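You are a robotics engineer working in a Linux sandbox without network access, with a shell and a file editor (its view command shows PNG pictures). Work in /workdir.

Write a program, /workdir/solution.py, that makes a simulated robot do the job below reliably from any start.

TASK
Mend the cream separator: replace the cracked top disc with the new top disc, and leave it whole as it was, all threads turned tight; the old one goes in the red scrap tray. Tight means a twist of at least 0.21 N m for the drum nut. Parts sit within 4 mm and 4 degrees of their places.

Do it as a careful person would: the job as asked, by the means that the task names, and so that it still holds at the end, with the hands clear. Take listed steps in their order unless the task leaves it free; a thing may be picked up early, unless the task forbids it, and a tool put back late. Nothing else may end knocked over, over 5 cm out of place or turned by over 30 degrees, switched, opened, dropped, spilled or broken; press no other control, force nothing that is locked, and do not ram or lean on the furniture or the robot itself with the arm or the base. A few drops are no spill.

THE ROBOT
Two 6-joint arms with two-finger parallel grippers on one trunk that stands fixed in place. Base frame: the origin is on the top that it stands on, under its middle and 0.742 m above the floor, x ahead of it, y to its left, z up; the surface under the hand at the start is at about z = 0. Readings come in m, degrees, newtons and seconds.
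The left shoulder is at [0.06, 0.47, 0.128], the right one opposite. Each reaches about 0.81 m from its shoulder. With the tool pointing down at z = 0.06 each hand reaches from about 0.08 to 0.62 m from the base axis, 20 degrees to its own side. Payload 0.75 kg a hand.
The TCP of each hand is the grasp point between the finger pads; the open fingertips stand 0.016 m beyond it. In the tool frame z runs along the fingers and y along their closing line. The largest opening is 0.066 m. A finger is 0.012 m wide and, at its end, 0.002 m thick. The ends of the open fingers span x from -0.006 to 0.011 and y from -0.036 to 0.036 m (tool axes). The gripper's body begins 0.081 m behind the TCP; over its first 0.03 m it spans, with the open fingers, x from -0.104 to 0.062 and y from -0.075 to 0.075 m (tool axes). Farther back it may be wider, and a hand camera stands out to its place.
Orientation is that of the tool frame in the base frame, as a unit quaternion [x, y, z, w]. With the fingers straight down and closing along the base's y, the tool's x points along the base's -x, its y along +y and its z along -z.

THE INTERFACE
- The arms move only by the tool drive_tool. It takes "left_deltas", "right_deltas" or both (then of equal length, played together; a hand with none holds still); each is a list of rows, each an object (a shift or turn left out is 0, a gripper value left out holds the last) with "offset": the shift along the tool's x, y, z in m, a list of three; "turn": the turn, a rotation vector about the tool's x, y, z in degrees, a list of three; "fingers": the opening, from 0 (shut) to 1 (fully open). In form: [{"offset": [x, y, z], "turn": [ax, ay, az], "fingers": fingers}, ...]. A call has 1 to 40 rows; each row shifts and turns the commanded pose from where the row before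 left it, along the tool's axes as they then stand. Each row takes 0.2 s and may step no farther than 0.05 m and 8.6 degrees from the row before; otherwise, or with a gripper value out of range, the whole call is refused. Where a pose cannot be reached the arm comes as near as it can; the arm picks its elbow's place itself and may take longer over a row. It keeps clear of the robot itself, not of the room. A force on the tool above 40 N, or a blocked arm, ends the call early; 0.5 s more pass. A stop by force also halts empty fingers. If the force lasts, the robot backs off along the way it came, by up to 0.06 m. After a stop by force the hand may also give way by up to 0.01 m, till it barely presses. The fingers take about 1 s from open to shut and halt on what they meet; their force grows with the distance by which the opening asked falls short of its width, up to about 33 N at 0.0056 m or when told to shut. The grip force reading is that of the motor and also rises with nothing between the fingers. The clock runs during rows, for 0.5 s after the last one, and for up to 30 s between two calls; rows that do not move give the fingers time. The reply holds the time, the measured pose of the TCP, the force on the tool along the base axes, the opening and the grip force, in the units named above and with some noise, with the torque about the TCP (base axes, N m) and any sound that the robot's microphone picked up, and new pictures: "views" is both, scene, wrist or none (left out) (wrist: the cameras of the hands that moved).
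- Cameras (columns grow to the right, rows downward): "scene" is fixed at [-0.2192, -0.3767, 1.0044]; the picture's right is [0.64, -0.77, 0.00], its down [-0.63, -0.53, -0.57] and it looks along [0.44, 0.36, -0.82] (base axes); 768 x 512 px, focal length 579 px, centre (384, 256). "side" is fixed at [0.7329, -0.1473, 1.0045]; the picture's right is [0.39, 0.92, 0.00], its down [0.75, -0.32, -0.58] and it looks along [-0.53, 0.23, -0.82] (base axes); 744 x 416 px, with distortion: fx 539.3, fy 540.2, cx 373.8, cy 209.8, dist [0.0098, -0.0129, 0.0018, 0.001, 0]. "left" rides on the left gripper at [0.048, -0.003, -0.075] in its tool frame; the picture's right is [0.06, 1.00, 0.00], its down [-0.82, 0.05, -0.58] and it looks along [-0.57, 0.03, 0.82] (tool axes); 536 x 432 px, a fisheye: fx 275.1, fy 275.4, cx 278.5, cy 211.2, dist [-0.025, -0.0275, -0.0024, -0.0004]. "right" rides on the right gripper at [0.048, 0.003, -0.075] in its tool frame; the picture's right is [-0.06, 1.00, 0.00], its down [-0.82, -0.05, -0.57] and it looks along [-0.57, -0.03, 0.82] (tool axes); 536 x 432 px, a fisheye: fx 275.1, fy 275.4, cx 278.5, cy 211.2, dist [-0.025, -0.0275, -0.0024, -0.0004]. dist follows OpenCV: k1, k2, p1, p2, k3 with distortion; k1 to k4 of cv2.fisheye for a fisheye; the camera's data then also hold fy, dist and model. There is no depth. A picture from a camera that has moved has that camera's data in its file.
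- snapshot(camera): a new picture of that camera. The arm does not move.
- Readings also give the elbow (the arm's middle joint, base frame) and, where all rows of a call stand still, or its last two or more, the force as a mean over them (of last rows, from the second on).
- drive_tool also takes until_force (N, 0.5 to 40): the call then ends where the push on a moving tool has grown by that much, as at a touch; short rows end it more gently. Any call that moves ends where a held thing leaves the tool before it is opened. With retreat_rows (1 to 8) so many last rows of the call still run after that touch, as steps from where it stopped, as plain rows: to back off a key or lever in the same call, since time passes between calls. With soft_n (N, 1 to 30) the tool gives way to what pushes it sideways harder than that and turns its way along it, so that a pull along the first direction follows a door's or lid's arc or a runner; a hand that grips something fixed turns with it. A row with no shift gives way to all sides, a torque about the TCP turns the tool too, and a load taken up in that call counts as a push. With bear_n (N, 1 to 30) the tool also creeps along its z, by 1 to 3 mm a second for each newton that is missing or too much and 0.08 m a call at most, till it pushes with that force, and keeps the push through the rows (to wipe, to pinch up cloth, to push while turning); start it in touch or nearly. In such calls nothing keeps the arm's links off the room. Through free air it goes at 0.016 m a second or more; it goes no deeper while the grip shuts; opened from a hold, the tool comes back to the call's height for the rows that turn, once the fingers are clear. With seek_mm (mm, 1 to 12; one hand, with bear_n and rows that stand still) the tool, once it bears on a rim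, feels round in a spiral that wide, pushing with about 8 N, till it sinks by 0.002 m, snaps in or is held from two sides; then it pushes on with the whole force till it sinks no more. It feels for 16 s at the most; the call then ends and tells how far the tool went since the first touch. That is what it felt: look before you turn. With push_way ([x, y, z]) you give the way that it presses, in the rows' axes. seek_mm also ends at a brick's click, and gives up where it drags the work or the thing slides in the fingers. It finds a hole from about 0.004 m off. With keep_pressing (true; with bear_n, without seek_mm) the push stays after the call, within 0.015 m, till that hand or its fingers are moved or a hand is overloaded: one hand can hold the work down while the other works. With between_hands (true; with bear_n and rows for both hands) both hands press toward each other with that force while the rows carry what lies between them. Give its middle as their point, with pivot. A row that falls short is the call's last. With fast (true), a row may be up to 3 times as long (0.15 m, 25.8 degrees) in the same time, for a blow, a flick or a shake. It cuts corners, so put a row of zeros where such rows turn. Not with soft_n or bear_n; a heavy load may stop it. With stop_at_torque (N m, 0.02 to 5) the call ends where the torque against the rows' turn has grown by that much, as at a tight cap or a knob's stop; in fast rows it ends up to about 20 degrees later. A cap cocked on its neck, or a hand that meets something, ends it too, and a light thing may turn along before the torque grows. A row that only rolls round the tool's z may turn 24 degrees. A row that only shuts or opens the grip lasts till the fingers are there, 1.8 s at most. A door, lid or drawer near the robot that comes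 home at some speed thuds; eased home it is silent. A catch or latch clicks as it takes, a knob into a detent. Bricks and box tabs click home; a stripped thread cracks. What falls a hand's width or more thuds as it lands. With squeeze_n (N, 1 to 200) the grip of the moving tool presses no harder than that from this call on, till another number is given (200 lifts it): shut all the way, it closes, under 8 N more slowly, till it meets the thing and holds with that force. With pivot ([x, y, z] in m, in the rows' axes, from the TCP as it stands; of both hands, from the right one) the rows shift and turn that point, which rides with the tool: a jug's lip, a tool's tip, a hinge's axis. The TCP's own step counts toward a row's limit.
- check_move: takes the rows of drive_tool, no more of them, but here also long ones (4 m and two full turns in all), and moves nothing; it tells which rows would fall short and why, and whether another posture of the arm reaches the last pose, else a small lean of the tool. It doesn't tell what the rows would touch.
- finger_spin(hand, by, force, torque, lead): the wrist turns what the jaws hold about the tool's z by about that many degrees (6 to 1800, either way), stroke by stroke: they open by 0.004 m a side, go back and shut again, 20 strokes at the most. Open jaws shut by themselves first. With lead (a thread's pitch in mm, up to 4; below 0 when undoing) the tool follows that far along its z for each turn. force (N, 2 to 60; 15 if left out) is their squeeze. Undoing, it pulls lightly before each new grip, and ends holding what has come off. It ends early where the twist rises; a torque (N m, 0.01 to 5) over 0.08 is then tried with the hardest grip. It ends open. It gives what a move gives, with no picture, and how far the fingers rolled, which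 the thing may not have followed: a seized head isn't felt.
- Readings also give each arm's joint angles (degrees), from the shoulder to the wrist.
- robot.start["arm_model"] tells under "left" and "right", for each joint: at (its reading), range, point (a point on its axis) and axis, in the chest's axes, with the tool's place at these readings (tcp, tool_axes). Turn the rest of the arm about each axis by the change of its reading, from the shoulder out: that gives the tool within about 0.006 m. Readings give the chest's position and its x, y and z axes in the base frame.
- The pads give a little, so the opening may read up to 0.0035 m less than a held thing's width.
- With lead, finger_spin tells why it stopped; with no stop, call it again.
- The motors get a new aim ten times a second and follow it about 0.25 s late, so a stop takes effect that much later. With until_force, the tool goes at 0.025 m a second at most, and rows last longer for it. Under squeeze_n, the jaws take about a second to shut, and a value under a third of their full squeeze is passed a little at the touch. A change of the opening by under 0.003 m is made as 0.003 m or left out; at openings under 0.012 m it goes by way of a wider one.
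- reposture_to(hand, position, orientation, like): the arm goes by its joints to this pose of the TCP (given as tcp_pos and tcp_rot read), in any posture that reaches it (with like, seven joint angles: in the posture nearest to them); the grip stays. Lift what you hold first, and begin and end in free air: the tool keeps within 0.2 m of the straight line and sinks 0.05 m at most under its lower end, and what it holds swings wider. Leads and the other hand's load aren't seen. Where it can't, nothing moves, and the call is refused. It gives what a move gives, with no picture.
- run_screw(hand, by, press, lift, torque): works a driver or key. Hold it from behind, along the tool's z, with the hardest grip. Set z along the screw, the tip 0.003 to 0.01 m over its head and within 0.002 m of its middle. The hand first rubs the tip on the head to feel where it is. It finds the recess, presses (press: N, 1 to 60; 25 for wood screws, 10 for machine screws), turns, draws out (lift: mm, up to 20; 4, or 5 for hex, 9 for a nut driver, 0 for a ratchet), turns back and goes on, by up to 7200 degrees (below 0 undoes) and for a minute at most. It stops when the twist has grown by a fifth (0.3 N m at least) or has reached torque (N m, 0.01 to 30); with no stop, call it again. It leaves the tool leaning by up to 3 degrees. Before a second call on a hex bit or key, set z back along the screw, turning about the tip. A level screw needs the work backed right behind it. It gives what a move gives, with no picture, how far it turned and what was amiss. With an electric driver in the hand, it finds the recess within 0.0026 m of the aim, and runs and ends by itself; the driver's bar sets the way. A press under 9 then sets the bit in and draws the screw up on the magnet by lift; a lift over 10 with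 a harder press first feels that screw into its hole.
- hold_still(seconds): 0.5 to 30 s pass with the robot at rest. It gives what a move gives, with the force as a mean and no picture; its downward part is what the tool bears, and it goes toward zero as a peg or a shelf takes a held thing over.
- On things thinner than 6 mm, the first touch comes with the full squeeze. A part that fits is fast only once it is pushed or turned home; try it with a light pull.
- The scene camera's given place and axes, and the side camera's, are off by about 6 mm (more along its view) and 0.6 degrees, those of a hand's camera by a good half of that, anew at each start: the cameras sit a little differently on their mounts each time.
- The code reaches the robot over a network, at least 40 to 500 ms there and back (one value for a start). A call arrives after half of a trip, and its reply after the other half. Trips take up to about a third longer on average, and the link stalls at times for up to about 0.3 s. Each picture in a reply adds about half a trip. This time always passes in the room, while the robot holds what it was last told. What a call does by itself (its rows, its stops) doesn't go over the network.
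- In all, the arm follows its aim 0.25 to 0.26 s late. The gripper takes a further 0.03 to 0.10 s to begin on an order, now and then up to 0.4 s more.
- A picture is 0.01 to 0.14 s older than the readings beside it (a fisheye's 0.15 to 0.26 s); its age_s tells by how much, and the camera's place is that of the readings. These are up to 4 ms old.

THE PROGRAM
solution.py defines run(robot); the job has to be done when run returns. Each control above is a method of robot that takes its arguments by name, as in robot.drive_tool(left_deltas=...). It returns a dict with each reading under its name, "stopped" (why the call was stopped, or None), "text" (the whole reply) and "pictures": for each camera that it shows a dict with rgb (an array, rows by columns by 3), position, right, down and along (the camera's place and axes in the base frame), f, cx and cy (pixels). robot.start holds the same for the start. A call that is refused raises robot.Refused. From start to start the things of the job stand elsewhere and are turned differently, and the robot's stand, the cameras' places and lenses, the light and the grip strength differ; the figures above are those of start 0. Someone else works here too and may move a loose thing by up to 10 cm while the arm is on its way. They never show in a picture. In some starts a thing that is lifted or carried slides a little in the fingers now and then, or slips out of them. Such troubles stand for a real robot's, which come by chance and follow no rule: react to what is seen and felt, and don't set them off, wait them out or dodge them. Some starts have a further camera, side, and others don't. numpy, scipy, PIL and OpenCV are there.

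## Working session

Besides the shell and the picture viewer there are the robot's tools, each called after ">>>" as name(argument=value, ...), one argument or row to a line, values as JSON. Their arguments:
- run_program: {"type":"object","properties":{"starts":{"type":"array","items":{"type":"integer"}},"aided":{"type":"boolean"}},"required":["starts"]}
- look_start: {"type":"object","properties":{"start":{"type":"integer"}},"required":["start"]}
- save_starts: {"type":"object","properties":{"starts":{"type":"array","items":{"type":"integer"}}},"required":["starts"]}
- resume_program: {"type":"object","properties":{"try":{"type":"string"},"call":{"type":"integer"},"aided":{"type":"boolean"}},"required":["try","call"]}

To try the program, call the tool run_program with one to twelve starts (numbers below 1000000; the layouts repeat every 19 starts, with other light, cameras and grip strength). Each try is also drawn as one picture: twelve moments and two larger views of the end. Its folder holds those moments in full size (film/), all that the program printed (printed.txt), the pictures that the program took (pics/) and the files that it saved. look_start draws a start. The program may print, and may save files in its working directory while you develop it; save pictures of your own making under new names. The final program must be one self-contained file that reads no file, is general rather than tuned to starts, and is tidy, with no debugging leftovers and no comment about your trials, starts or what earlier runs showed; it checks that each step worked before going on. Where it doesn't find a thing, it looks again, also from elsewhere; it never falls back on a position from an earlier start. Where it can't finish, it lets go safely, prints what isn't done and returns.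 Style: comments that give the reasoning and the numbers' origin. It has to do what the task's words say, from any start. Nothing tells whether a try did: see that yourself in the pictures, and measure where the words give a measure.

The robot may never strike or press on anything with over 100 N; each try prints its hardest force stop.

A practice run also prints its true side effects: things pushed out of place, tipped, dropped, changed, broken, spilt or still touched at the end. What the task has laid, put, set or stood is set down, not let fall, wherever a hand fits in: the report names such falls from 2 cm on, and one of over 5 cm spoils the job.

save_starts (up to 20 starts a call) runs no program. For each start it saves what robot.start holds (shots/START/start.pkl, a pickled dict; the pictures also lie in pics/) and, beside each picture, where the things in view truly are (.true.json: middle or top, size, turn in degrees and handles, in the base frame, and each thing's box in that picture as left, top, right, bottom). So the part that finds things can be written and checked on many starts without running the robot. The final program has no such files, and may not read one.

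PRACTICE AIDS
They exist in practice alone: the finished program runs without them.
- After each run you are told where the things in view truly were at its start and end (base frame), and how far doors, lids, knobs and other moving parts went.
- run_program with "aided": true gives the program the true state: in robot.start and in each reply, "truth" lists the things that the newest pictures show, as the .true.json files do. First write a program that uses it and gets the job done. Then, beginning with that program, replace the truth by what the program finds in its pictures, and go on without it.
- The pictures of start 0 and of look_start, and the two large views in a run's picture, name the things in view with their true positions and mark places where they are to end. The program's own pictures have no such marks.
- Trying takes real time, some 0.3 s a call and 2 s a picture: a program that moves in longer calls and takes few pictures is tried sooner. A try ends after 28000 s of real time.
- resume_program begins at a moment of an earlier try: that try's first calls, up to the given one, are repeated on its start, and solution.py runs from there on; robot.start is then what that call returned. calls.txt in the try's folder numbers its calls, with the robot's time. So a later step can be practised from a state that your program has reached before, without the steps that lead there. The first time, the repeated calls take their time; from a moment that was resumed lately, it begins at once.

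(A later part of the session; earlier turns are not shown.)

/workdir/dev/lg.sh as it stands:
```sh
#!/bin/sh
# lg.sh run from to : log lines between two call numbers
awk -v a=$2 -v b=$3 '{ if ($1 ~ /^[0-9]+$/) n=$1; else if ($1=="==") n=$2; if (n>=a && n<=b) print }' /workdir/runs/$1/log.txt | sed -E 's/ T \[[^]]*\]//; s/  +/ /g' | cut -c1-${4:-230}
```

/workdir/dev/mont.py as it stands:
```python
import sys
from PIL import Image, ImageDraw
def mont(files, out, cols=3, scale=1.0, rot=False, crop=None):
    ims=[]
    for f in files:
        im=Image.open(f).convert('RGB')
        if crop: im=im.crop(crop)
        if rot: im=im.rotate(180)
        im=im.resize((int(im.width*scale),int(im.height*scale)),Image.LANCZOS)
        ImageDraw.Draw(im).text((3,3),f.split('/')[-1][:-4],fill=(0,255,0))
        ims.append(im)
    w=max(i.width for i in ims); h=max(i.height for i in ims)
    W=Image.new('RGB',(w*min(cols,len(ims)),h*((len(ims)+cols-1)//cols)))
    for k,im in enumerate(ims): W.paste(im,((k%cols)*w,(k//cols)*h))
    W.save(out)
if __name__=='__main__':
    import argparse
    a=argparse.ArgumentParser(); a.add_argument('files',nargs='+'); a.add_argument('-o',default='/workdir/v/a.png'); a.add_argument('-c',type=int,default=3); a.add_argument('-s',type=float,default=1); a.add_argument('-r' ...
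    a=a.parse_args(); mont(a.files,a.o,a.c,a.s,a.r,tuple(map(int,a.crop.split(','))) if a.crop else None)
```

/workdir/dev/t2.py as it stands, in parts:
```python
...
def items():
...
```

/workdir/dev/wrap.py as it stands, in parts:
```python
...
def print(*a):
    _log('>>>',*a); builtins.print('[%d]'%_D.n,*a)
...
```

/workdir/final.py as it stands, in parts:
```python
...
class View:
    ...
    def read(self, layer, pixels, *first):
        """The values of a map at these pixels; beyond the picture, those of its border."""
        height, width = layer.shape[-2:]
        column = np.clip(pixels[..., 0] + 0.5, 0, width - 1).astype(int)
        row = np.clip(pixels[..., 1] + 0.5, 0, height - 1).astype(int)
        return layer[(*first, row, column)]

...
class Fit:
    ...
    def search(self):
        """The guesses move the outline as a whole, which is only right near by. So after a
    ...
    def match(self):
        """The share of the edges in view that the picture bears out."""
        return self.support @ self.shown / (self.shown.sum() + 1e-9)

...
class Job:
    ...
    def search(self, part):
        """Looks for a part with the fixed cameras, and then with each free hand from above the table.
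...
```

```bash
cd /workdir; sh dev/lg.sh 026_start300007 296 332 190
```

```text
 296 480s r 9 d [-164.8 -104.9 92. ] [13.3 0.9 24.9] -> [352.5 45.1 224.2] F [-2.1, -3.0, -1.9] op 24.3 33.1 j 0.9 
 see hand True 23/0.64/n227/z0.3 23/0.64/n227/z0.0 new disc [355.5 41.6 184.1] tilt 1.0 yaw -30.3 
 == 297 sight right 
 see hand True 24/0.82/n96/z0.9 base [354.9 41.8 12.4] tilt 0.2 yaw -0.3 
 see hand None 3/0.76/n10/z1.8 PIPE blue spout [263.4 235.9 11.6] tilt 0.2 yaw 120.0 seat 109.5
 held rel aim [ 0.8 -0.3 82.4] [ 1. -0.3 -30. ]
 == 297 align right 
 see hand True 24/0.65/n228/z0.1 23/0.65/n227/z0.0 new disc [355.4 41.9 184.8] tilt 1.0 yaw -30.3 
 == 298 sight right 
 see hand True 24/0.82/n96/z1.4 base [354.6 42.1 12.4] tilt 0.2 yaw -0.3 
 see hand None 5/0.84/n10/z1.0 PIPE blue spout [263.4 235.9 11.6] tilt 0.2 yaw 120.0 seat 109.5
 held rel aim [ 1.2 -0.6 82.4] [ 1. -0.3 -30. ]
 miss [-1.2 0.6 -0.1] 1.0 deg True
 299 486s r 19 d [16.1 0.2 31.6] [0. 1. 0.1] {'until_force': 10} -> [352.8 45.6 192.8] F [-0.4, 0.2, 1.2] op 24.3 33.0 j 0.9 
 300 488s r 5 d [3.5 0.8 4.9] [ 0.2 0. -0.1] {'until_force': 10} -> [352.4 45. 184.5] F [0.3, 2.0, 1.9] op 24.3 33.2 j 1.0 
 301 489s r 3 d [1.7 0.9 3.1] [-0. -0.2 0. ] {'until_force': 10} -> [351.9 45.2 180.6] F [1.2, 1.9, 0.9] op 24.3 33.2 j 1.1 
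 lower left -0.4
 == 301 align right 
 see hand True 23/0.64/n226/z0.3 23/0.63/n226/z0.0 new disc [354.2 41.5 140.9] tilt 0.4 yaw -30.3 
 == 302 sight right 
 see hand True 24/0.75/n119/z0.6 base [354.7 42.2 12.4] tilt 0.2 yaw -0.3 
 held rel aim [-0.4 -1.2 38.6] [ -0.2 -0.2 -29.9]
 miss [0.4 1.2 1.4] 0.2 deg False
 303 491s r 2 d [-0.9 0.2 -0. ] [-0.1 -0.3 0. ] -> [352.1 45.7 180.2] F [0.4, 0.7, 1.3] op 24.3 33.2 j 1.1 
 see hand True 23/0.64/n226/z0.3 23/0.64/n227/z0.0 new disc [354.4 41.9 140.8] tilt 0.3 yaw -30.2 
 == 304 sight right 
 see hand True 25/0.77/n118/z0.4 base [354.8 42.2 12.4] tilt 0.2 yaw -0.3 
 held rel aim [-0.2 -0.6 38.3] [ 0. -0.2 -29.9]
 miss [0.2 0.6 1.6] 0.3 deg True
 305 495s r 17 d [13.4 -1. 27.2] [-0.1 0.1 0.3] {'until_force': 10} -> [352.3 45.7 160.5] F [-2.5, -2.1, -1.2] op 24.3 32.7 j 1.1 stopped in row 16 (right hand): the force on the tool change
 lower left 18.7
>>> The new disc is held up 19 mm above its place.
 == 305 align right 
 306 496s r 2 d [-3.6 0.5 -7.1] [0. 0.2 0. ] -> [351.8 45.8 170.8] F [-2.3, -4.2, -1.6] op 24.3 32.8 j 1.1 
 see hand True 16/0.61/n236/z3.2 21/0.61/n232/z0.9 new disc [352.5 40.2 131.8] tilt 5.4 yaw -30.3 
 == 307 sight right 
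 see hand True 26/0.77/n126/z0.3 base [354.8 42.3 12.4] tilt 0.2 yaw -0.3 
 held rel aim [-2. -2.4 29.4] [ -4.7 2.5 -29.9]
 miss [ 2. 2.4 -2.4] 5.3 deg False
 308 498s r 2 d [ 0.4 0. -0.4] [ 1. -5.2 -0.5] -> [352.6 46.5 161.2] F [1.8, 2.1, 1.7] op 24.0 33.2 j 2.4 
 309 499s r 2 d [-2. 0.4 -7.5] [-0.1 -1.7 -0.4] -> [350.9 45.1 166.2] F [3.6, 3.6, 0.2] op 24.0 32.9 j 1.9 
 see hand True 22/0.61/n230/z0.3 22/0.63/n231/z0.4 new disc [353.3 41.7 126.3] tilt 1.2 yaw -30.2 
 == 310 sight right 
 see hand True 26/0.76/n135/z0.6 base [354.7 42.4 12.4] tilt 0.2 yaw -0.3 
 held rel aim [-1.1 -1. 23.8] [ -1. 0.5 -29.9]
 miss [1.1 0.9 2.9] 1.1 deg False
 311 501s r 2 d [-1.1 -0.4 -0. ] [ 0.1 -0.3 -0. ] -> [351.7 45.3 166.6] F [2.8, 4.1, 0.8] op 24.0 33.4 j 2.2 
 see hand True 23/0.64/n230/z0.5 22/0.62/n229/z0.0 new disc [354.2 42.7 126.3] tilt 1.9 yaw -30.2 
 == 312 sight right 
 see hand True 26/0.77/n131/z0.6 base [354.8 42.5 12.4] tilt 0.2 yaw -0.3 
 held rel aim [-0.4 -0.1 24. ] [ -1.2 1.5 -29.9]
 miss [0.4 0.1 2.7] 1.9 deg False
 313 503s r 2 d [ 0.7 0.4 -0.4] [ 0.9 -1.5 -0.5] -> [350.6 45.1 167.7] F [1.3, 4.5, -0.1] op 24.0 33.3 j 3.1 
 see hand True 22/0.63/n231/z0.7 24/0.65/n231/z0.0 new disc [354.7 42.2 127.7] tilt 1.3 yaw -30.3 
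 == 314 sight right 
 see hand True 25/0.78/n127/z1.1 base [355.1 42.3 12.4] tilt 0.2 yaw -0.3 
 held rel aim [-0.3 -0.3 25.4] [ 0.5 -1.1 -29.9]
 miss [0.2 0.3 1.3] 1.2 deg True
 315 507s r 10 d [ 9. -0.7 14.9] [-0.7 0.8 0.6] {'until_force': 10} -> [350.9 46.1 163.9] F [0.3, 1.6, 1.0] op 24.0 33.1 j 2.6 
 316 509s r 8 d [ 8.8 -1.2 10.7] [ 0.1 1.5 -0. ] {'until_force': 10} -> [350.8 44.2 154.9] F [0.2, 0.3, 1.0] op 24.0 33.2 j 2.3 
 317 510s r 5 d [ 3.1 -0.4 5.6] [0.2 0.5 0. ] {'until_force': 10} -> [351.4 44.7 146. ] F [-0.7, -0.5, 0.4] op 24.0 32.6 j 2.3 
 318 512s r 3 d [ 2.3 -0.1 3.1] [ 0. -0.4 0.1] {'until_force': 10} -> [351.1 44.1 144. ] F [-0.1, 0.0, 3.2] op 24.0 33.5 j 2.3 
 319 513s r 2 d [ 0.6 -0.1 1.8] [ 0.1 -0.3 0. ] {'until_force': 10} -> [352.2 45.1 143.1] F [-2.5, -5.1, 7.8] op 24.0 33.2 j 3.4 
 lower left 0.9
 == 319 let_go right new disc 
 320 515s r 2 d [0 0 0] [0 0 0] 0.6969696969696969 -> [352.2 45.1 143.1] F [0.3, -0.3, 0.0] op 45.9 0.1 j 3.4 
 == 320 travel right 
 321 516s r 4 d [-29.7 0.5 -43.2] [-0.1 0. -0.1] -> [351.5 43.8 172.6] F [1.0, 0.4, -1.9] op 45.9 0.0 j 2.6 
 322 518s r 3 d [-13.8 0.3 -18.4] [-0.2 -1.9 0.4] -> [351.9 46. 195.1] F [0.0, 0.9, -1.7] op 45.9 0.1 j 2.6 
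 323 519s r 2 d [ 2.5 -0.4 2.5] [ 0.1 -0.3 0.2] -> [352.2 46.3 195.9] F [1.5, 3.1, 1.2] op 45.9 0.1 j 3.0 
 == 324 sight right new disc
 see hand True 30/0.55/n259/z0.8 31/0.55/n259/z0.9 31/0.55/n259/z0.8 base [355.1 42.3 12.4] tilt 0.2 yaw -0.3 
 new disc [355.6 43. 102.4] tilt 0.2 yaw -30.8
 see hand False 8/0.41/n140/z0.7 8/0.42/n141/z0.5 new disc [355.6 43. 102.4] tilt 0.2 yaw -30.8 rel [0.6 0.5 0. ] [ 0.1 -0.1 -30.5] 
>>> Looking again, since the new disc doesn't show where it was set down.
 == 324 take_stock
 == 324 go_home left
 == 324 go_home right
 == 324 travel right 
 325 524s r 18 d [ 294.4 -292.9 -236.9] [10.7 31.1 49.4] -> [ 281.3 -432.5 294.4] F [-0.4, 1.2, -1.5] op 45.9 0.1 j -1.6 
 missing False 23/0.70/n134/z0.3 16/0.68/n67/z0.7 base [355.1 42.3 12.4] tilt 0.2 yaw -0.3
 missing False 41/0.78/n159/z1.2 30/0.79/n85/z0.8 tray [ 267.9 -252. 11.6] tilt 0.1 yaw 90.2
 missing False 20/0.85/n57/z0.4 -inf/0.00/n0/z0.0 hood [462.7 145.1 12.2] tilt 0.2 yaw 59.7
 missing False 11/0.92/n22/z0.4 -inf/0.00/n0/z0.0 nut [397.7 186.7 12.1] tilt 0.2 yaw -60.2
 missing False 32/0.82/n181/z0.3 -inf/0.00/n0/z0.0 blue spout [263.4 236. 11.6] tilt 0.2 yaw 120.0
 missing False 34/0.84/n195/z0.2 23/0.78/n94/z0.6 yellow spout [ 425.2 -246.8 13.3] tilt 0.2 yaw -119.4
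 missing False 30/0.84/n148/z0.5 13/0.78/n34/z0.6 bowl [413.6 342.4 11.9] tilt 0.3 yaw 59.7
 see fixed True 8/0.90/n15/z0.0 PIPE blue spout [263.4 236. 11.6] tilt 0.2 yaw 120.0 seat 109.5
 see fixed True 14/0.89/n29/z0.1 PIPE yellow spout [ 425.2 -246.7 13.3] tilt 0.2 yaw -119.4 seat -110.2
 see fixed None 4/0.76/n10/z0.5 PIPE yellow spout [ 425.2 -246.7 13.3] tilt 0.2 yaw -119.4 seat -110.2
 PIPE TURN yellow spout 0 0.62
 see fixed None 5/0.82/n10/z0.4 PIPE yellow spout [ 425.2 -246.7 13.3] tilt 0.2 yaw -119.4 seat -110.2
 == 327 search new disc
 FIND False 7/0.50/n48/z1.0 3/0.37/n54/z1.0 -2/0.19/n55/z0.5 6/0.44/n52/z0.1 -3/0.17/n46/z1.4 -1/0.22/n36/z0.7 7/0.53/n42/z0.7 2/0.31/n39/z0.2 8/0.62/n36/z1.9 -3/0.17/n38/z1.0 new disc [ 0. 
 330 529s l 3 d [-58.5 3.3 0.3] [-0.9 1.7 -1.8] -> [330. 435.4 297.9] F [-1.8, -0.8, -1.3] op 56.1 0.1 j 0.3 
 FIND True 6/0.71/n16/z0.2 -0/0.26/n51/z0.7 -1/0.28/n37/z1.7 6/0.43/n58/z0.5 1/0.29/n51/z0.9 -3/0.20/n75/z1.6 -2/0.20/n75/z0.5 14/0.74/n46/z0.6 8/0.57/n44/z1.3 12/0.77/n31/z0.4 14/0.73/n47/z
```

```bash
cd /workdir; sh dev/lg.sh 026_start300007 329 340 420 | head -12; ls runs/026_start300007/ov | awk -F_ '$1>=296 && $1<=340' | tr '\n' ' '; python dev/mont.py runs/026_start300007/ov/0304_right.jpg runs/026_start300007/ov/0307_right.jpg runs/026_start300007/ov/0324_right.jpg runs/026_start300007/ov/0327_scene.jpg -c 2 -s 0.9 2>&1 | tail -2
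```

```text
 330 529s l 3 d [-58.5 3.3 0.3] [-0.9 1.7 -1.8] -> [330. 435.4 297.9] F [-1.8, -0.8, -1.3] op 56.1 0.1 j 0.3 
 FIND True 6/0.71/n16/z0.2 -0/0.26/n51/z0.7 -1/0.28/n37/z1.7 6/0.43/n58/z0.5 1/0.29/n51/z0.9 -3/0.20/n75/z1.6 -2/0.20/n75/z0.5 14/0.74/n46/z0.6 8/0.57/n44/z1.3 12/0.77/n31/z0.4 14/0.73/n47/z0.9 8/0.58/n44/z1.6 12/0.78/n31/z0.6 7/0.51/n48/z1.4 3/0.36/n53/z1.3 -4/0.14/n48/z0.7 -3/0.16/n48/z0.3 6/0.43/n52/z0.1 1/0.28/n43/z0.8 -0/0.24/n37/z0.5 -3/0.14/n36/z0.7 -2/0.24/n38/z1.6 2/0.39/n30/z1.4 new disc [355.1 43.6 103. ] 
 334 534s l 3 d [51.3 -7.1 0.1] [ 0.1 -0.3 1.6] -> [283.8 435.2 300.2] F [2.2, -0.1, 0.0] op 56.1 0.0 j 0.5 
 STOCK ['hood'] new disc [0.1 0.7 0.6] [0.1 0.1 0.3]
 == 334 advance hood nut blue spout yellow spout bowl
 == 334 transfer hood 
 == 334 fetch hood 
 == 334 pick left hood 
 == 334 reach left hood 
 335 536s l 2 d [0 0 0] [0 0 0] 0.8484848484848485 -> [283.7 435.2 300.1] F [1.8, -0.8, 1.2] op 56.1 0.0 j 0.5 
 == 335 travel left 
 336 539s l 13 d [-206.8 -257.8 122.8] [ -2.6 -13.9 -9.4] -> [459.4 151. 188.8] F [-2.3, 2.9, -1.7] op 56.1 0.0 j 43.4 
0297_right.jpg 0298_right.jpg 0302_right.jpg 0304_right.jpg 0307_right.jpg 0310_right.jpg 0312_right.jpg 0314_right.jpg 0324_right.jpg 0327_scene.jpg 0327_side.jpg 0337_left.jpg 0339_left.jpg 
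```

View /workdir/v/a.png

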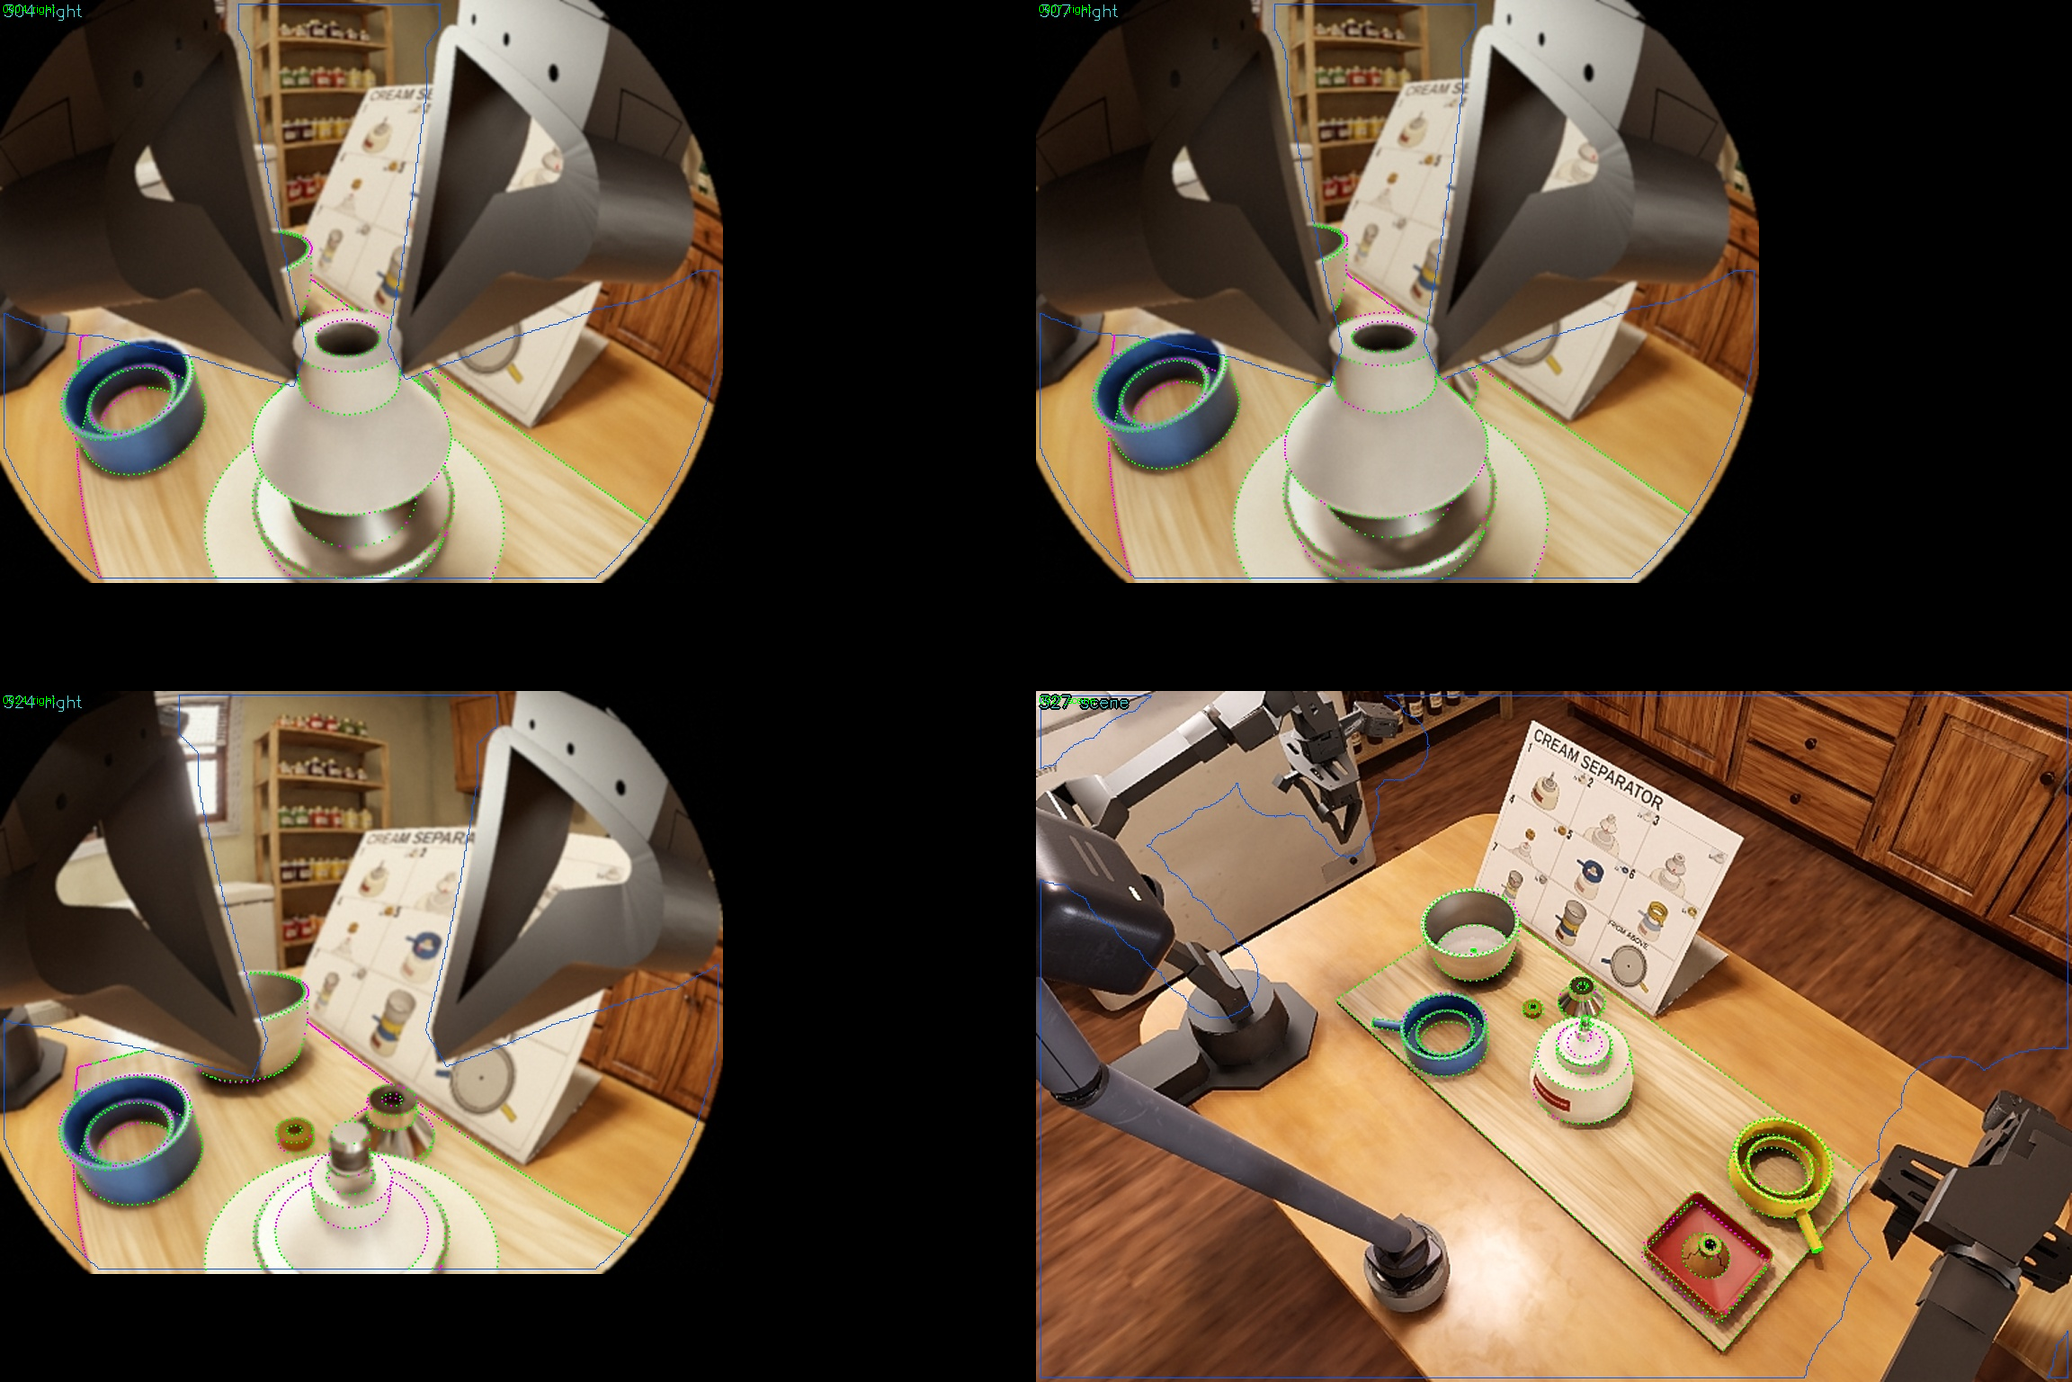

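```bash
cd /workdir; sh dev/lg.sh 026_start300001 268 278 200 | grep -v "missing False\|PIPE"; echo ======; sh dev/lg.sh 026_start300004 529 548 200 | grep -v "missing False"; echo =====; sh dev/lg.sh 026_start200001 26 40 200 | grep -v "missing False"
```

```text
 == 268 sight right new disc
 see hand True 28/0.87/n108/z0.5 new disc [ 173.5 -190.3 8. ] tilt 16.0 yaw -0.6 
 269 493s r 4 d [ 8.7 23.7 81.1] [-0.7 -1.1 0.8] -> [ 155.8 -177.9 112.4] F [0.3, 0.6, 0.8] op 46.3 0.1 j -0.6 
 == 270 sight right new disc
 see hand True -3/0.22/n163/z1.4 29/0.85/n167/z2.8 new disc [ 170.7 -201.3 7.2] tilt 15.3 yaw -1.2 
 == 270 align right new disc 
 271 500s r 25 d [23.2 12.8 38. ] [-1.1 1.2 1. ] {'until_force': 10} -> [ 154.7 -192.8 68.8] F [-0.1, 0.8, 2.4] op 46.3 0.0 j 2.2 
 == 272 sight right new disc
 see hand False -5/0.18/n196/z1.2 -4/0.19/n197/z0.7 -5/0.19/n231/z1.8 new disc [ 170.6 -201.3 7.2] tilt 15.3 yaw -1.2 
>>> Looking again, since the new disc doesn't show where it was.
 == 272 take_stock
 == 272 go_home left
 == 272 go_home right
 == 272 travel right 
 273 504s r 8 d [ -22.7 -31.2 -121.2] [-0. -0.2 -0.5] -> [ 154.8 -194.8 185.7] F [-0.5, 0.3, -1.9] op 46.3 0.0 j -6.6 
 274 505s r 2 d [-3.8 -2.2 -9.6] [ 0.1 -1.4 -0.1] -> [ 153.9 -192.6 196.3] F [0.0, 1.7, -1.4] op 46.3 0.1 j -7.6 
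 275 509s r 14 d [ 86. -232.7 -105.6] [-3.8 13.1 80.2] -> [ 283. -427.5 297.6] F [-1.5, 0.5, -2.2] op 46.3 0.0 j -1.6 
 == 277 search new disc
 FIND True 16/0.81/n47/z0.6 17/0.83/n49/z1.6 3/0.36/n45/z0.9 4/0.40/n41/z0.2 7/0.49/n45/z0.5 14/0.85/n44/z2.4 6/0.91/n10/z0.1 17/0.83/n49/z0.8 16/0.81/n47/z1.0 8/0.66/n42/z2.8 -inf/0.00/n0/z0.0 10/0.6
 STOCK ['new disc'] 
======
 == 529 sight right yellow spout
 see hand True 39/0.87/n328/z1.1 yellow spout [ 430. -246.2 12.5] tilt 0.1 yaw -118.6 
 530 835s r 4 d [18.1 0.1 59.7] [-0.6 -0.7 0.1] -> [ 435.2 -300.2 133.6] F [0.1, -0.7, 1.7] op 19.8 0.0 j 32.0 
 == 531 sight right yellow spout
 see hand True 43/0.89/n424/z0.7 yellow spout [ 430. -246.2 12.5] tilt 0.1 yaw -118.7 
 see hand None 0/0.90/n8/z3.0 PIPE yellow spout [ 430. -246.2 12.5] tilt 0.1 yaw -118.7 seat -110.3
 == 531 align right yellow spout 
 532 841s r 24 d [21.1 -4.2 38.7] [ 0.1 1.1 -0.4] {'until_force': 10} -> [ 432. -303.5 89.8] F [0.4, 0.4, 1.6] op 19.8 0.1 j 32.4 
 == 533 sight right yellow spout
 see hand False -2/0.22/n449/z0.9 -0/0.29/n443/z2.4 5/0.33/n425/z1.4 yellow spout [ 430. -246.2 12.5] tilt 0.1 yaw -118.7 
>>> Looking again, since the yellow spout doesn't show where it was.
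 == 533 take_stock
 == 533 go_home left
 == 533 go_home right
 == 533 travel right 
 534 844s r 7 d [-38.9 1.8 -99.2] [ 0.4 -0.1 0.5] -> [ 430.4 -306.3 182.8] F [-0.2, 0.4, -2.0] op 19.8 0.1 j 28.4 
 535 845s r 2 d [ -5.8 1.7 -12. ] [-0.4 -1.5 0.3] -> [ 431.8 -306.1 194.7] F [-0.7, 0.5, -1.6] op 19.8 0.0 j 29.1 
 536 847s r 9 d [ 138.9 -112.4 -132.5] [ 1.6 21.4 -8.5] -> [ 277.4 -434.4 299.3] F [1.3, 0.4, -1.6] op 19.8 0.0 j 0.1 
 see fixed True 13/0.89/n27/z0.1 PIPE blue spout [359.4 42.3 82.3] tilt 0.1 yaw 109.4 rel [-0.7 0.1 -0. ] [-0. 0. -0.2] seat 109.6
 see fixed True 7/0.89/n13/z0.1 PIPE blue spout [359.4 42.3 82.3] tilt 0.1 yaw 109.4 rel [-0.7 0.1 -0. ] [-0. 0. -0.2] seat 109.6
 == 538 search yellow spout
 FIND True 31/0.84/n151/z0.1 -inf/0.00/n0/z0.0 27/0.84/n151/z2.8 -inf/0.00/n0/z0.0 -inf/0.00/n5/z4.3 29/0.84/n151/z1.7 -inf/0.00/n0/z0.0 14/0.84/n151/z5.7 -inf/0.00/n0/z0.0 6/0.38/n131/z0.4 5/0.37/n13
 STOCK ['yellow spout'] new disc [0.2 1.3 0.1] [-0. 0. 14.8] | hood [ 0.6 -0.5 -0.2] [ 0. 0.1 30.1] | nut [-0.1 -0.1 0. ] [-0.1 -0.1 -0. ] | blue spout [-0.7 0.1 -0. ] [-0. 0. -0.2]
 == 540 advance yellow spout bowl
 == 540 transfer yellow spout 
 == 540 fetch yellow spout 
 == 540 pick right yellow spout 
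 == 540 reach right yellow spout 
 541 853s r 2 d [0 0 0] [0 0 0] 0.30303030303030304 -> [ 277.3 -434.5 300.6] F [0.5, 0.3, -1.4] op 19.8 0.0 j 0.1 
 == 541 travel right 
 542 859s r 26 d [-134.6 -104.6 90. ] [ -19.7 -6.3 -156.3] -> [ 418.7 -241.7 192.6] F [-4.4, -1.6, -0.8] op 19.8 0.0 j -137.7 
 == 543 sight right yellow spout
 see hand True 36/0.85/n288/z1.9 yellow spout [ 435.4 -183.3 12. ] tilt 0.0 yaw 0.5 
 PIPE TURN yellow spout 240 1.00
 see hand True 16/0.87/n37/z0.4 PIPE yellow spout [ 435.4 -183.4 12. ] tilt 0.0 yaw -118.3 seat -110.3
>>> Looking again, since the yellow spout points another way.
 == 543 take_stock
 == 543 go_home left
 == 543 go_home right
 == 543 travel right 
 544 865s r 26 d [123.9 119.3 -79.7] [ 18.8 6.7 156. ] -> [ 282.2 -432.1 296.5] F [1.8, -0.2, 0.3] op 19.8 0.1 j 0.2 
 see fixed True 13/0.89/n27/z0.1 PIPE blue spout [359.5 42.3 82.2] tilt 0.1 yaw 109.3 rel [-0.7 0.1 -0. ] [-0. 0. -0.2] seat 109.6
 see fixed True 7/0.78/n15/z0.4 PIPE yellow spout [ 435.6 -183.3 12. ] tilt 0.0 yaw -118.3 seat -110.3
 see fixed True 7/0.89/n13/z0.0 PIPE blue spout [359.5 42.3 82.2] tilt 0.1 yaw 109.3 rel [-0.7 0.1 -0. ] [-0. 0. -0.2] seat 109.6
 STOCK ['yellow spout'] new disc [0.2 1.3 0.1] [-0. 0. 14.8] | hood [ 0.6 -0.5 -0.2] [ 0. 0.1 30.1] | nut [-0.1 -0.1 0. ] [-0.1 -0.1 -0. ] | blue spout [-0.7 0.1 -0. ] [-0. 0. -0.2]
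 == 546 advance yellow spout bowl
 == 546 transfer yellow spout 
 == 546 fetch yellow spout 
 == 546 pick right yellow spout 
 == 546 reach right yellow spout 
 547 868s r 2 d [0 0 0] [0 0 0] 0.30303030303030304 -> [ 281.8 -432.2 296.3] F [2.9, 0.2, 2.0] op 19.8 0.1 j 0.2 
 == 547 travel right 
 548 870s r 10 d [-157.4 169.3 129.2] [ -1.2 -21.7 8.4] -> [ 431.1 -245.2 189.8] F [-3.0, -2.0, -1.2] op 19.8 0.2 j 37.6 
=====
 26 44s l 2 d [ 2.5 0.9 -0.7] [-0.1 -0.7 0.2] -> [410.7 92.7 219.2] F [3.6, -3.2, 2.3] op 20.2 0.0 j 1.0 
 27 44s l 2 d [-0.5 -0.5 -3.6] [ 0.3 -0.7 0. ] -> [409.9 93. 220.8] F [2.8, -2.5, 0.0] op 20.2 0.0 j 0.7 
 == 28 sight left bowl
 see hand True 29/0.62/n301/z2.7 29/0.62/n301/z2.7 29/0.62/n300/z2.7 base [353.2 41.2 11.9] tilt 0.1 yaw 0.1 
 bowl [352.6 41.8 154.9] tilt 0.1 yaw -0.2
 miss [-0.2 0.6 2.9] 0.8 deg False
 29 48s l 2 d [-0. -0. -3.] [ 0. -0.5 -0.6] -> [409.4 93.4 225.6] F [2.8, -2.9, 0.8] op 20.2 0.1 j 0.9 
 == 30 sight left bowl
 see hand True 37/0.67/n302/z2.0 base [353.6 40.6 11.9] tilt 0.1 yaw 0.1 
 bowl [353. 41.2 154.9] tilt 0.1 yaw -0.2
 miss [ 0.4 0. -2.1] 0.5 deg True
 == 30 shut left bowl
 31 50s l 2 d [0 0 0] [0 0 0] 0.0 -> [408.8 93.2 226.2] F [1.6, -1.4, 0.0] op 1.4 33.3 j 1.1 
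 == 31 take_up left bowl
 == 31 lift left bowl 
 32 51s l 3 d [-2.6 -1.1 -9.6] [-0. -0. -0.1] -> [407.2 94.2 236. ] F [0.0, 1.3, -2.0] op 1.4 32.7 j 1.3 
 see hand True 27/0.75/n223/z2.1 bowl [346.6 40.4 171. ] tilt 5.1 yaw -1.9 
 == 33 sight left base
 see hand False 9/0.37/n108/z0.8 9/0.37/n109/z1.0 9/0.39/n104/z0.7 base [353.7 40.6 11.9] tilt 0.1 yaw 0.0 
 held rel aim [ -7. -0.5 159.2] [-3.3 3.8 -1.9]
>>> Looking again, since the base doesn't show where it was.
 == 33 take_stock
 == 33 go_home left
 == 33 travel left 
 34 53s l 3 d [ -6.4 -3. -24.1] [-0. -0. -0.3] -> [406.3 95.2 269.7] F [-3.3, 2.0, -4.0] op 1.4 32.3 j 1.9 
 35 54s l 4 d [-1. 0.7 5.5] [-0.1 0.8 -0.5] {'until_force': 10} -> [408.1 95. 264.8] F [-2.6, 2.1, -3.5] op 1.4 32.7 j 2.6 
 36 58s l 14 d [272.9 222. -78.2] [-12.2 13.3 -33.9] -> [284.6 435.9 294.3] F [1.9, -0.9, -0.2] op 1.4 32.5 j 1.5 
 == 36 go_home right
 see fixed True 7/0.85/n14/z0.7 PIPE yellow spout [353. 41.6 114.8] tilt 0.1 yaw -110.2 rel [-0.1 -0.9 -0. ] [-0. 0. -0.4] seat -109.8
 see fixed True 12/0.86/n27/z0.4 PIPE yellow spout [353.1 41.6 114.8] tilt 0.1 yaw -110.0 rel [-0.1 -0.9 -0.1] [-0. 0. -0.3] seat -109.8
 STOCK ['old disc'] old disc [-0. -0. 0.] [ 0. -0. -0.] | hood [ 0. -0. 0.] [ 0. 0. -0.] | nut [-0. -0. 0.] [ 0. 0. -0.] | blue spout [ 0.5 1. -0.1] [0. 0. 0.] | yellow spout [-0.1 -0.9 -0.1] [-0. 0. 
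 == 38 advance old disc new disc hood nut blue spout yellow spout bowl
 == 38 park left
 == 38 put left bowl board 
 == 38 bring left bowl board 
 == 38 travel left 
 39 61s l 6 d [-110.8 -26.8 50.4] [ 0.5 -15.6 -25.8] -> [397.7 416.1 254.7] F [-1.9, 1.1, -2.8] op 1.4 33.5 j 30.2 
 see hand True 31/0.78/n223/z0.4 bowl [412.3 343.6 179.5] tilt 0.5 yaw 59.8 
 held rel aim [ 58.9 302.7 180. ] [ 0.6 -0.1 59.7]
 see fixed True 7/0.87/n14/z0.3 PIPE yellow spout [353.3 41.7 114.8] tilt 0.1 yaw -110.0 rel [-0.2 -0.9 -0.1] [-0. 0. -0.2] seat -109.8
 see fixed True 12/0.85/n27/z0.2 PIPE yellow spout [353.4 41.7 114.8] tilt 0.1 yaw -110.0 rel [-0.2 -0.8 -0.1] [-0. 0. -0.2] seat -109.8
```

```bash
cd /workdir; python - <<'E'
import glob,re,collections,numpy as np
held=collections.defaultdict(list); lost=[]
for f in sorted(glob.glob('runs/02[0-9]_*/log.txt')+glob.glob('runs/019_*/log.txt')):
    cur=None; L=open(f).read().split('\n'); vals=[]
    for i,l in enumerate(L):
        m=re.search(r'== \d+ shut (\w+) (.+?)\s*$',l)
        if m: cur=m.group(2); side=m.group(1)[0]; vals=[]; continue
        m=re.match(r'\s+\d+ \d+s (\w) .* op ([-\d.]+) ',l)
        if m and cur and m.group(1)==side: vals.append(float(m.group(2)))
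        if cur and ('let_go' in l or 'slipped' in l or 'the grip on' in l or 'grip_nut' in l):
            if 'slipped' in l or 'the grip on' in l: lost.append((f.split('/')[1],cur,vals[-3:])); vals=vals[:-2]
            if vals: held[cur].append((min(vals),max(vals),f.split('/')[1]))
            cur=None
for k,v in held.items():
    a=np.array([x[0] for x in v]); print(k,len(v),'min',np.sort(a)[:12],'med',np.median(a),'max',max(x[1] for x in v))
for x in lost:
    if x[1] in ('bowl','blue spout','yellow spout'): print(x)
print([x[2][-1] for x in lost if x[1] not in ('bowl','blue spout','yellow spout')])
E
```

```text
bowl 119 min [1.4 1.4 1.4 1.4 1.4 1.4 1.4 1.4 1.4 1.4 1.4 1.4] med 1.6 max 13.3
yellow spout 118 min [2.2 2.2 2.2 2.3 2.3 2.3 2.3 2.3 2.3 2.3 2.3 2.3] med 2.4 max 3.7
blue spout 118 min [2.2 2.2 2.2 2.2 2.2 2.2 2.2 2.2 2.2 2.2 2.2 2.2] med 2.3 max 3.0
nut 849 min [20.  25.  26.6 26.6 26.6 26.6 26.6 26.6 26.6 26.6 26.6 26.6] med 27.4 max 29.1
hood 119 min [36.2 36.2 36.3 36.3 36.3 36.3 36.4 36.5 36.5 36.5 36.8 36.8] med 37.1 max 37.7
old disc 59 min [23.1 23.2 23.2 23.3 23.4 23.4 23.4 23.4 23.4 23.4 23.4 23.4] med 23.7 max 25.1
new disc 58 min [23.2 23.2 23.2 23.2 23.3 23.4 23.4 23.4 23.4 23.4 23.4 23.5] med 24.55 max 25.2
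('019_start6', 'blue spout', [2.4, 2.4, 0.0])
('023_start10101', 'blue spout', [2.4, 0.0])
('023_start21212', 'bowl', [1.5, 0.0])
('023_start87878', 'blue spout', [2.5, 2.2, 0.0])
('024_start18', 'yellow spout', [2.7, 12.6, 0.0])
('024_start32323', 'yellow spout', [2.3, 12.5, 0.0])
('024_start4120', 'blue spout', [2.3, 12.4, 0.0])
('024_start4120', 'bowl', [1.4, 11.5, 0.0])
('024_start43434', 'blue spout', [2.3, 12.4, 0.0])
('024_start43434', 'yellow spout', [2.3, 0.0])
('024_start54545', 'bowl', [13.3, 1.7, 0.0])
('024_start6001', 'blue spout', [2.3, 12.2, 0.0])
('024_start654321', 'blue spout', [2.3, 12.3, 0.0])
('024_start654321', 'bowl', [1.5, 11.6, 0.0])
('024_start9042', 'yellow spout', [2.6, 12.5, 0.0])
('024_start9042', 'blue spout', [2.6, 12.5, 0.0])
('024_start98989', 'bowl', [1.4, 11.5, 0.0])
('024_start98989', 'bowl', [0.0])
('025_start200002', 'blue spout', [2.2, 2.2, 0.0])
[0.0, 0.0, 0.0, 0.0, 0.0, 0.0, 0.0, 0.0, 15.8, 0.0, 0.0, 0.0, 0.0, 0.0, 0.0, 0.0, 0.0, 0.0, 0.0, 0.0, 0.0, 0.0, 0.0, 0.0, 0.0, 0.0, 0.0, 2.2, 0.0]
```

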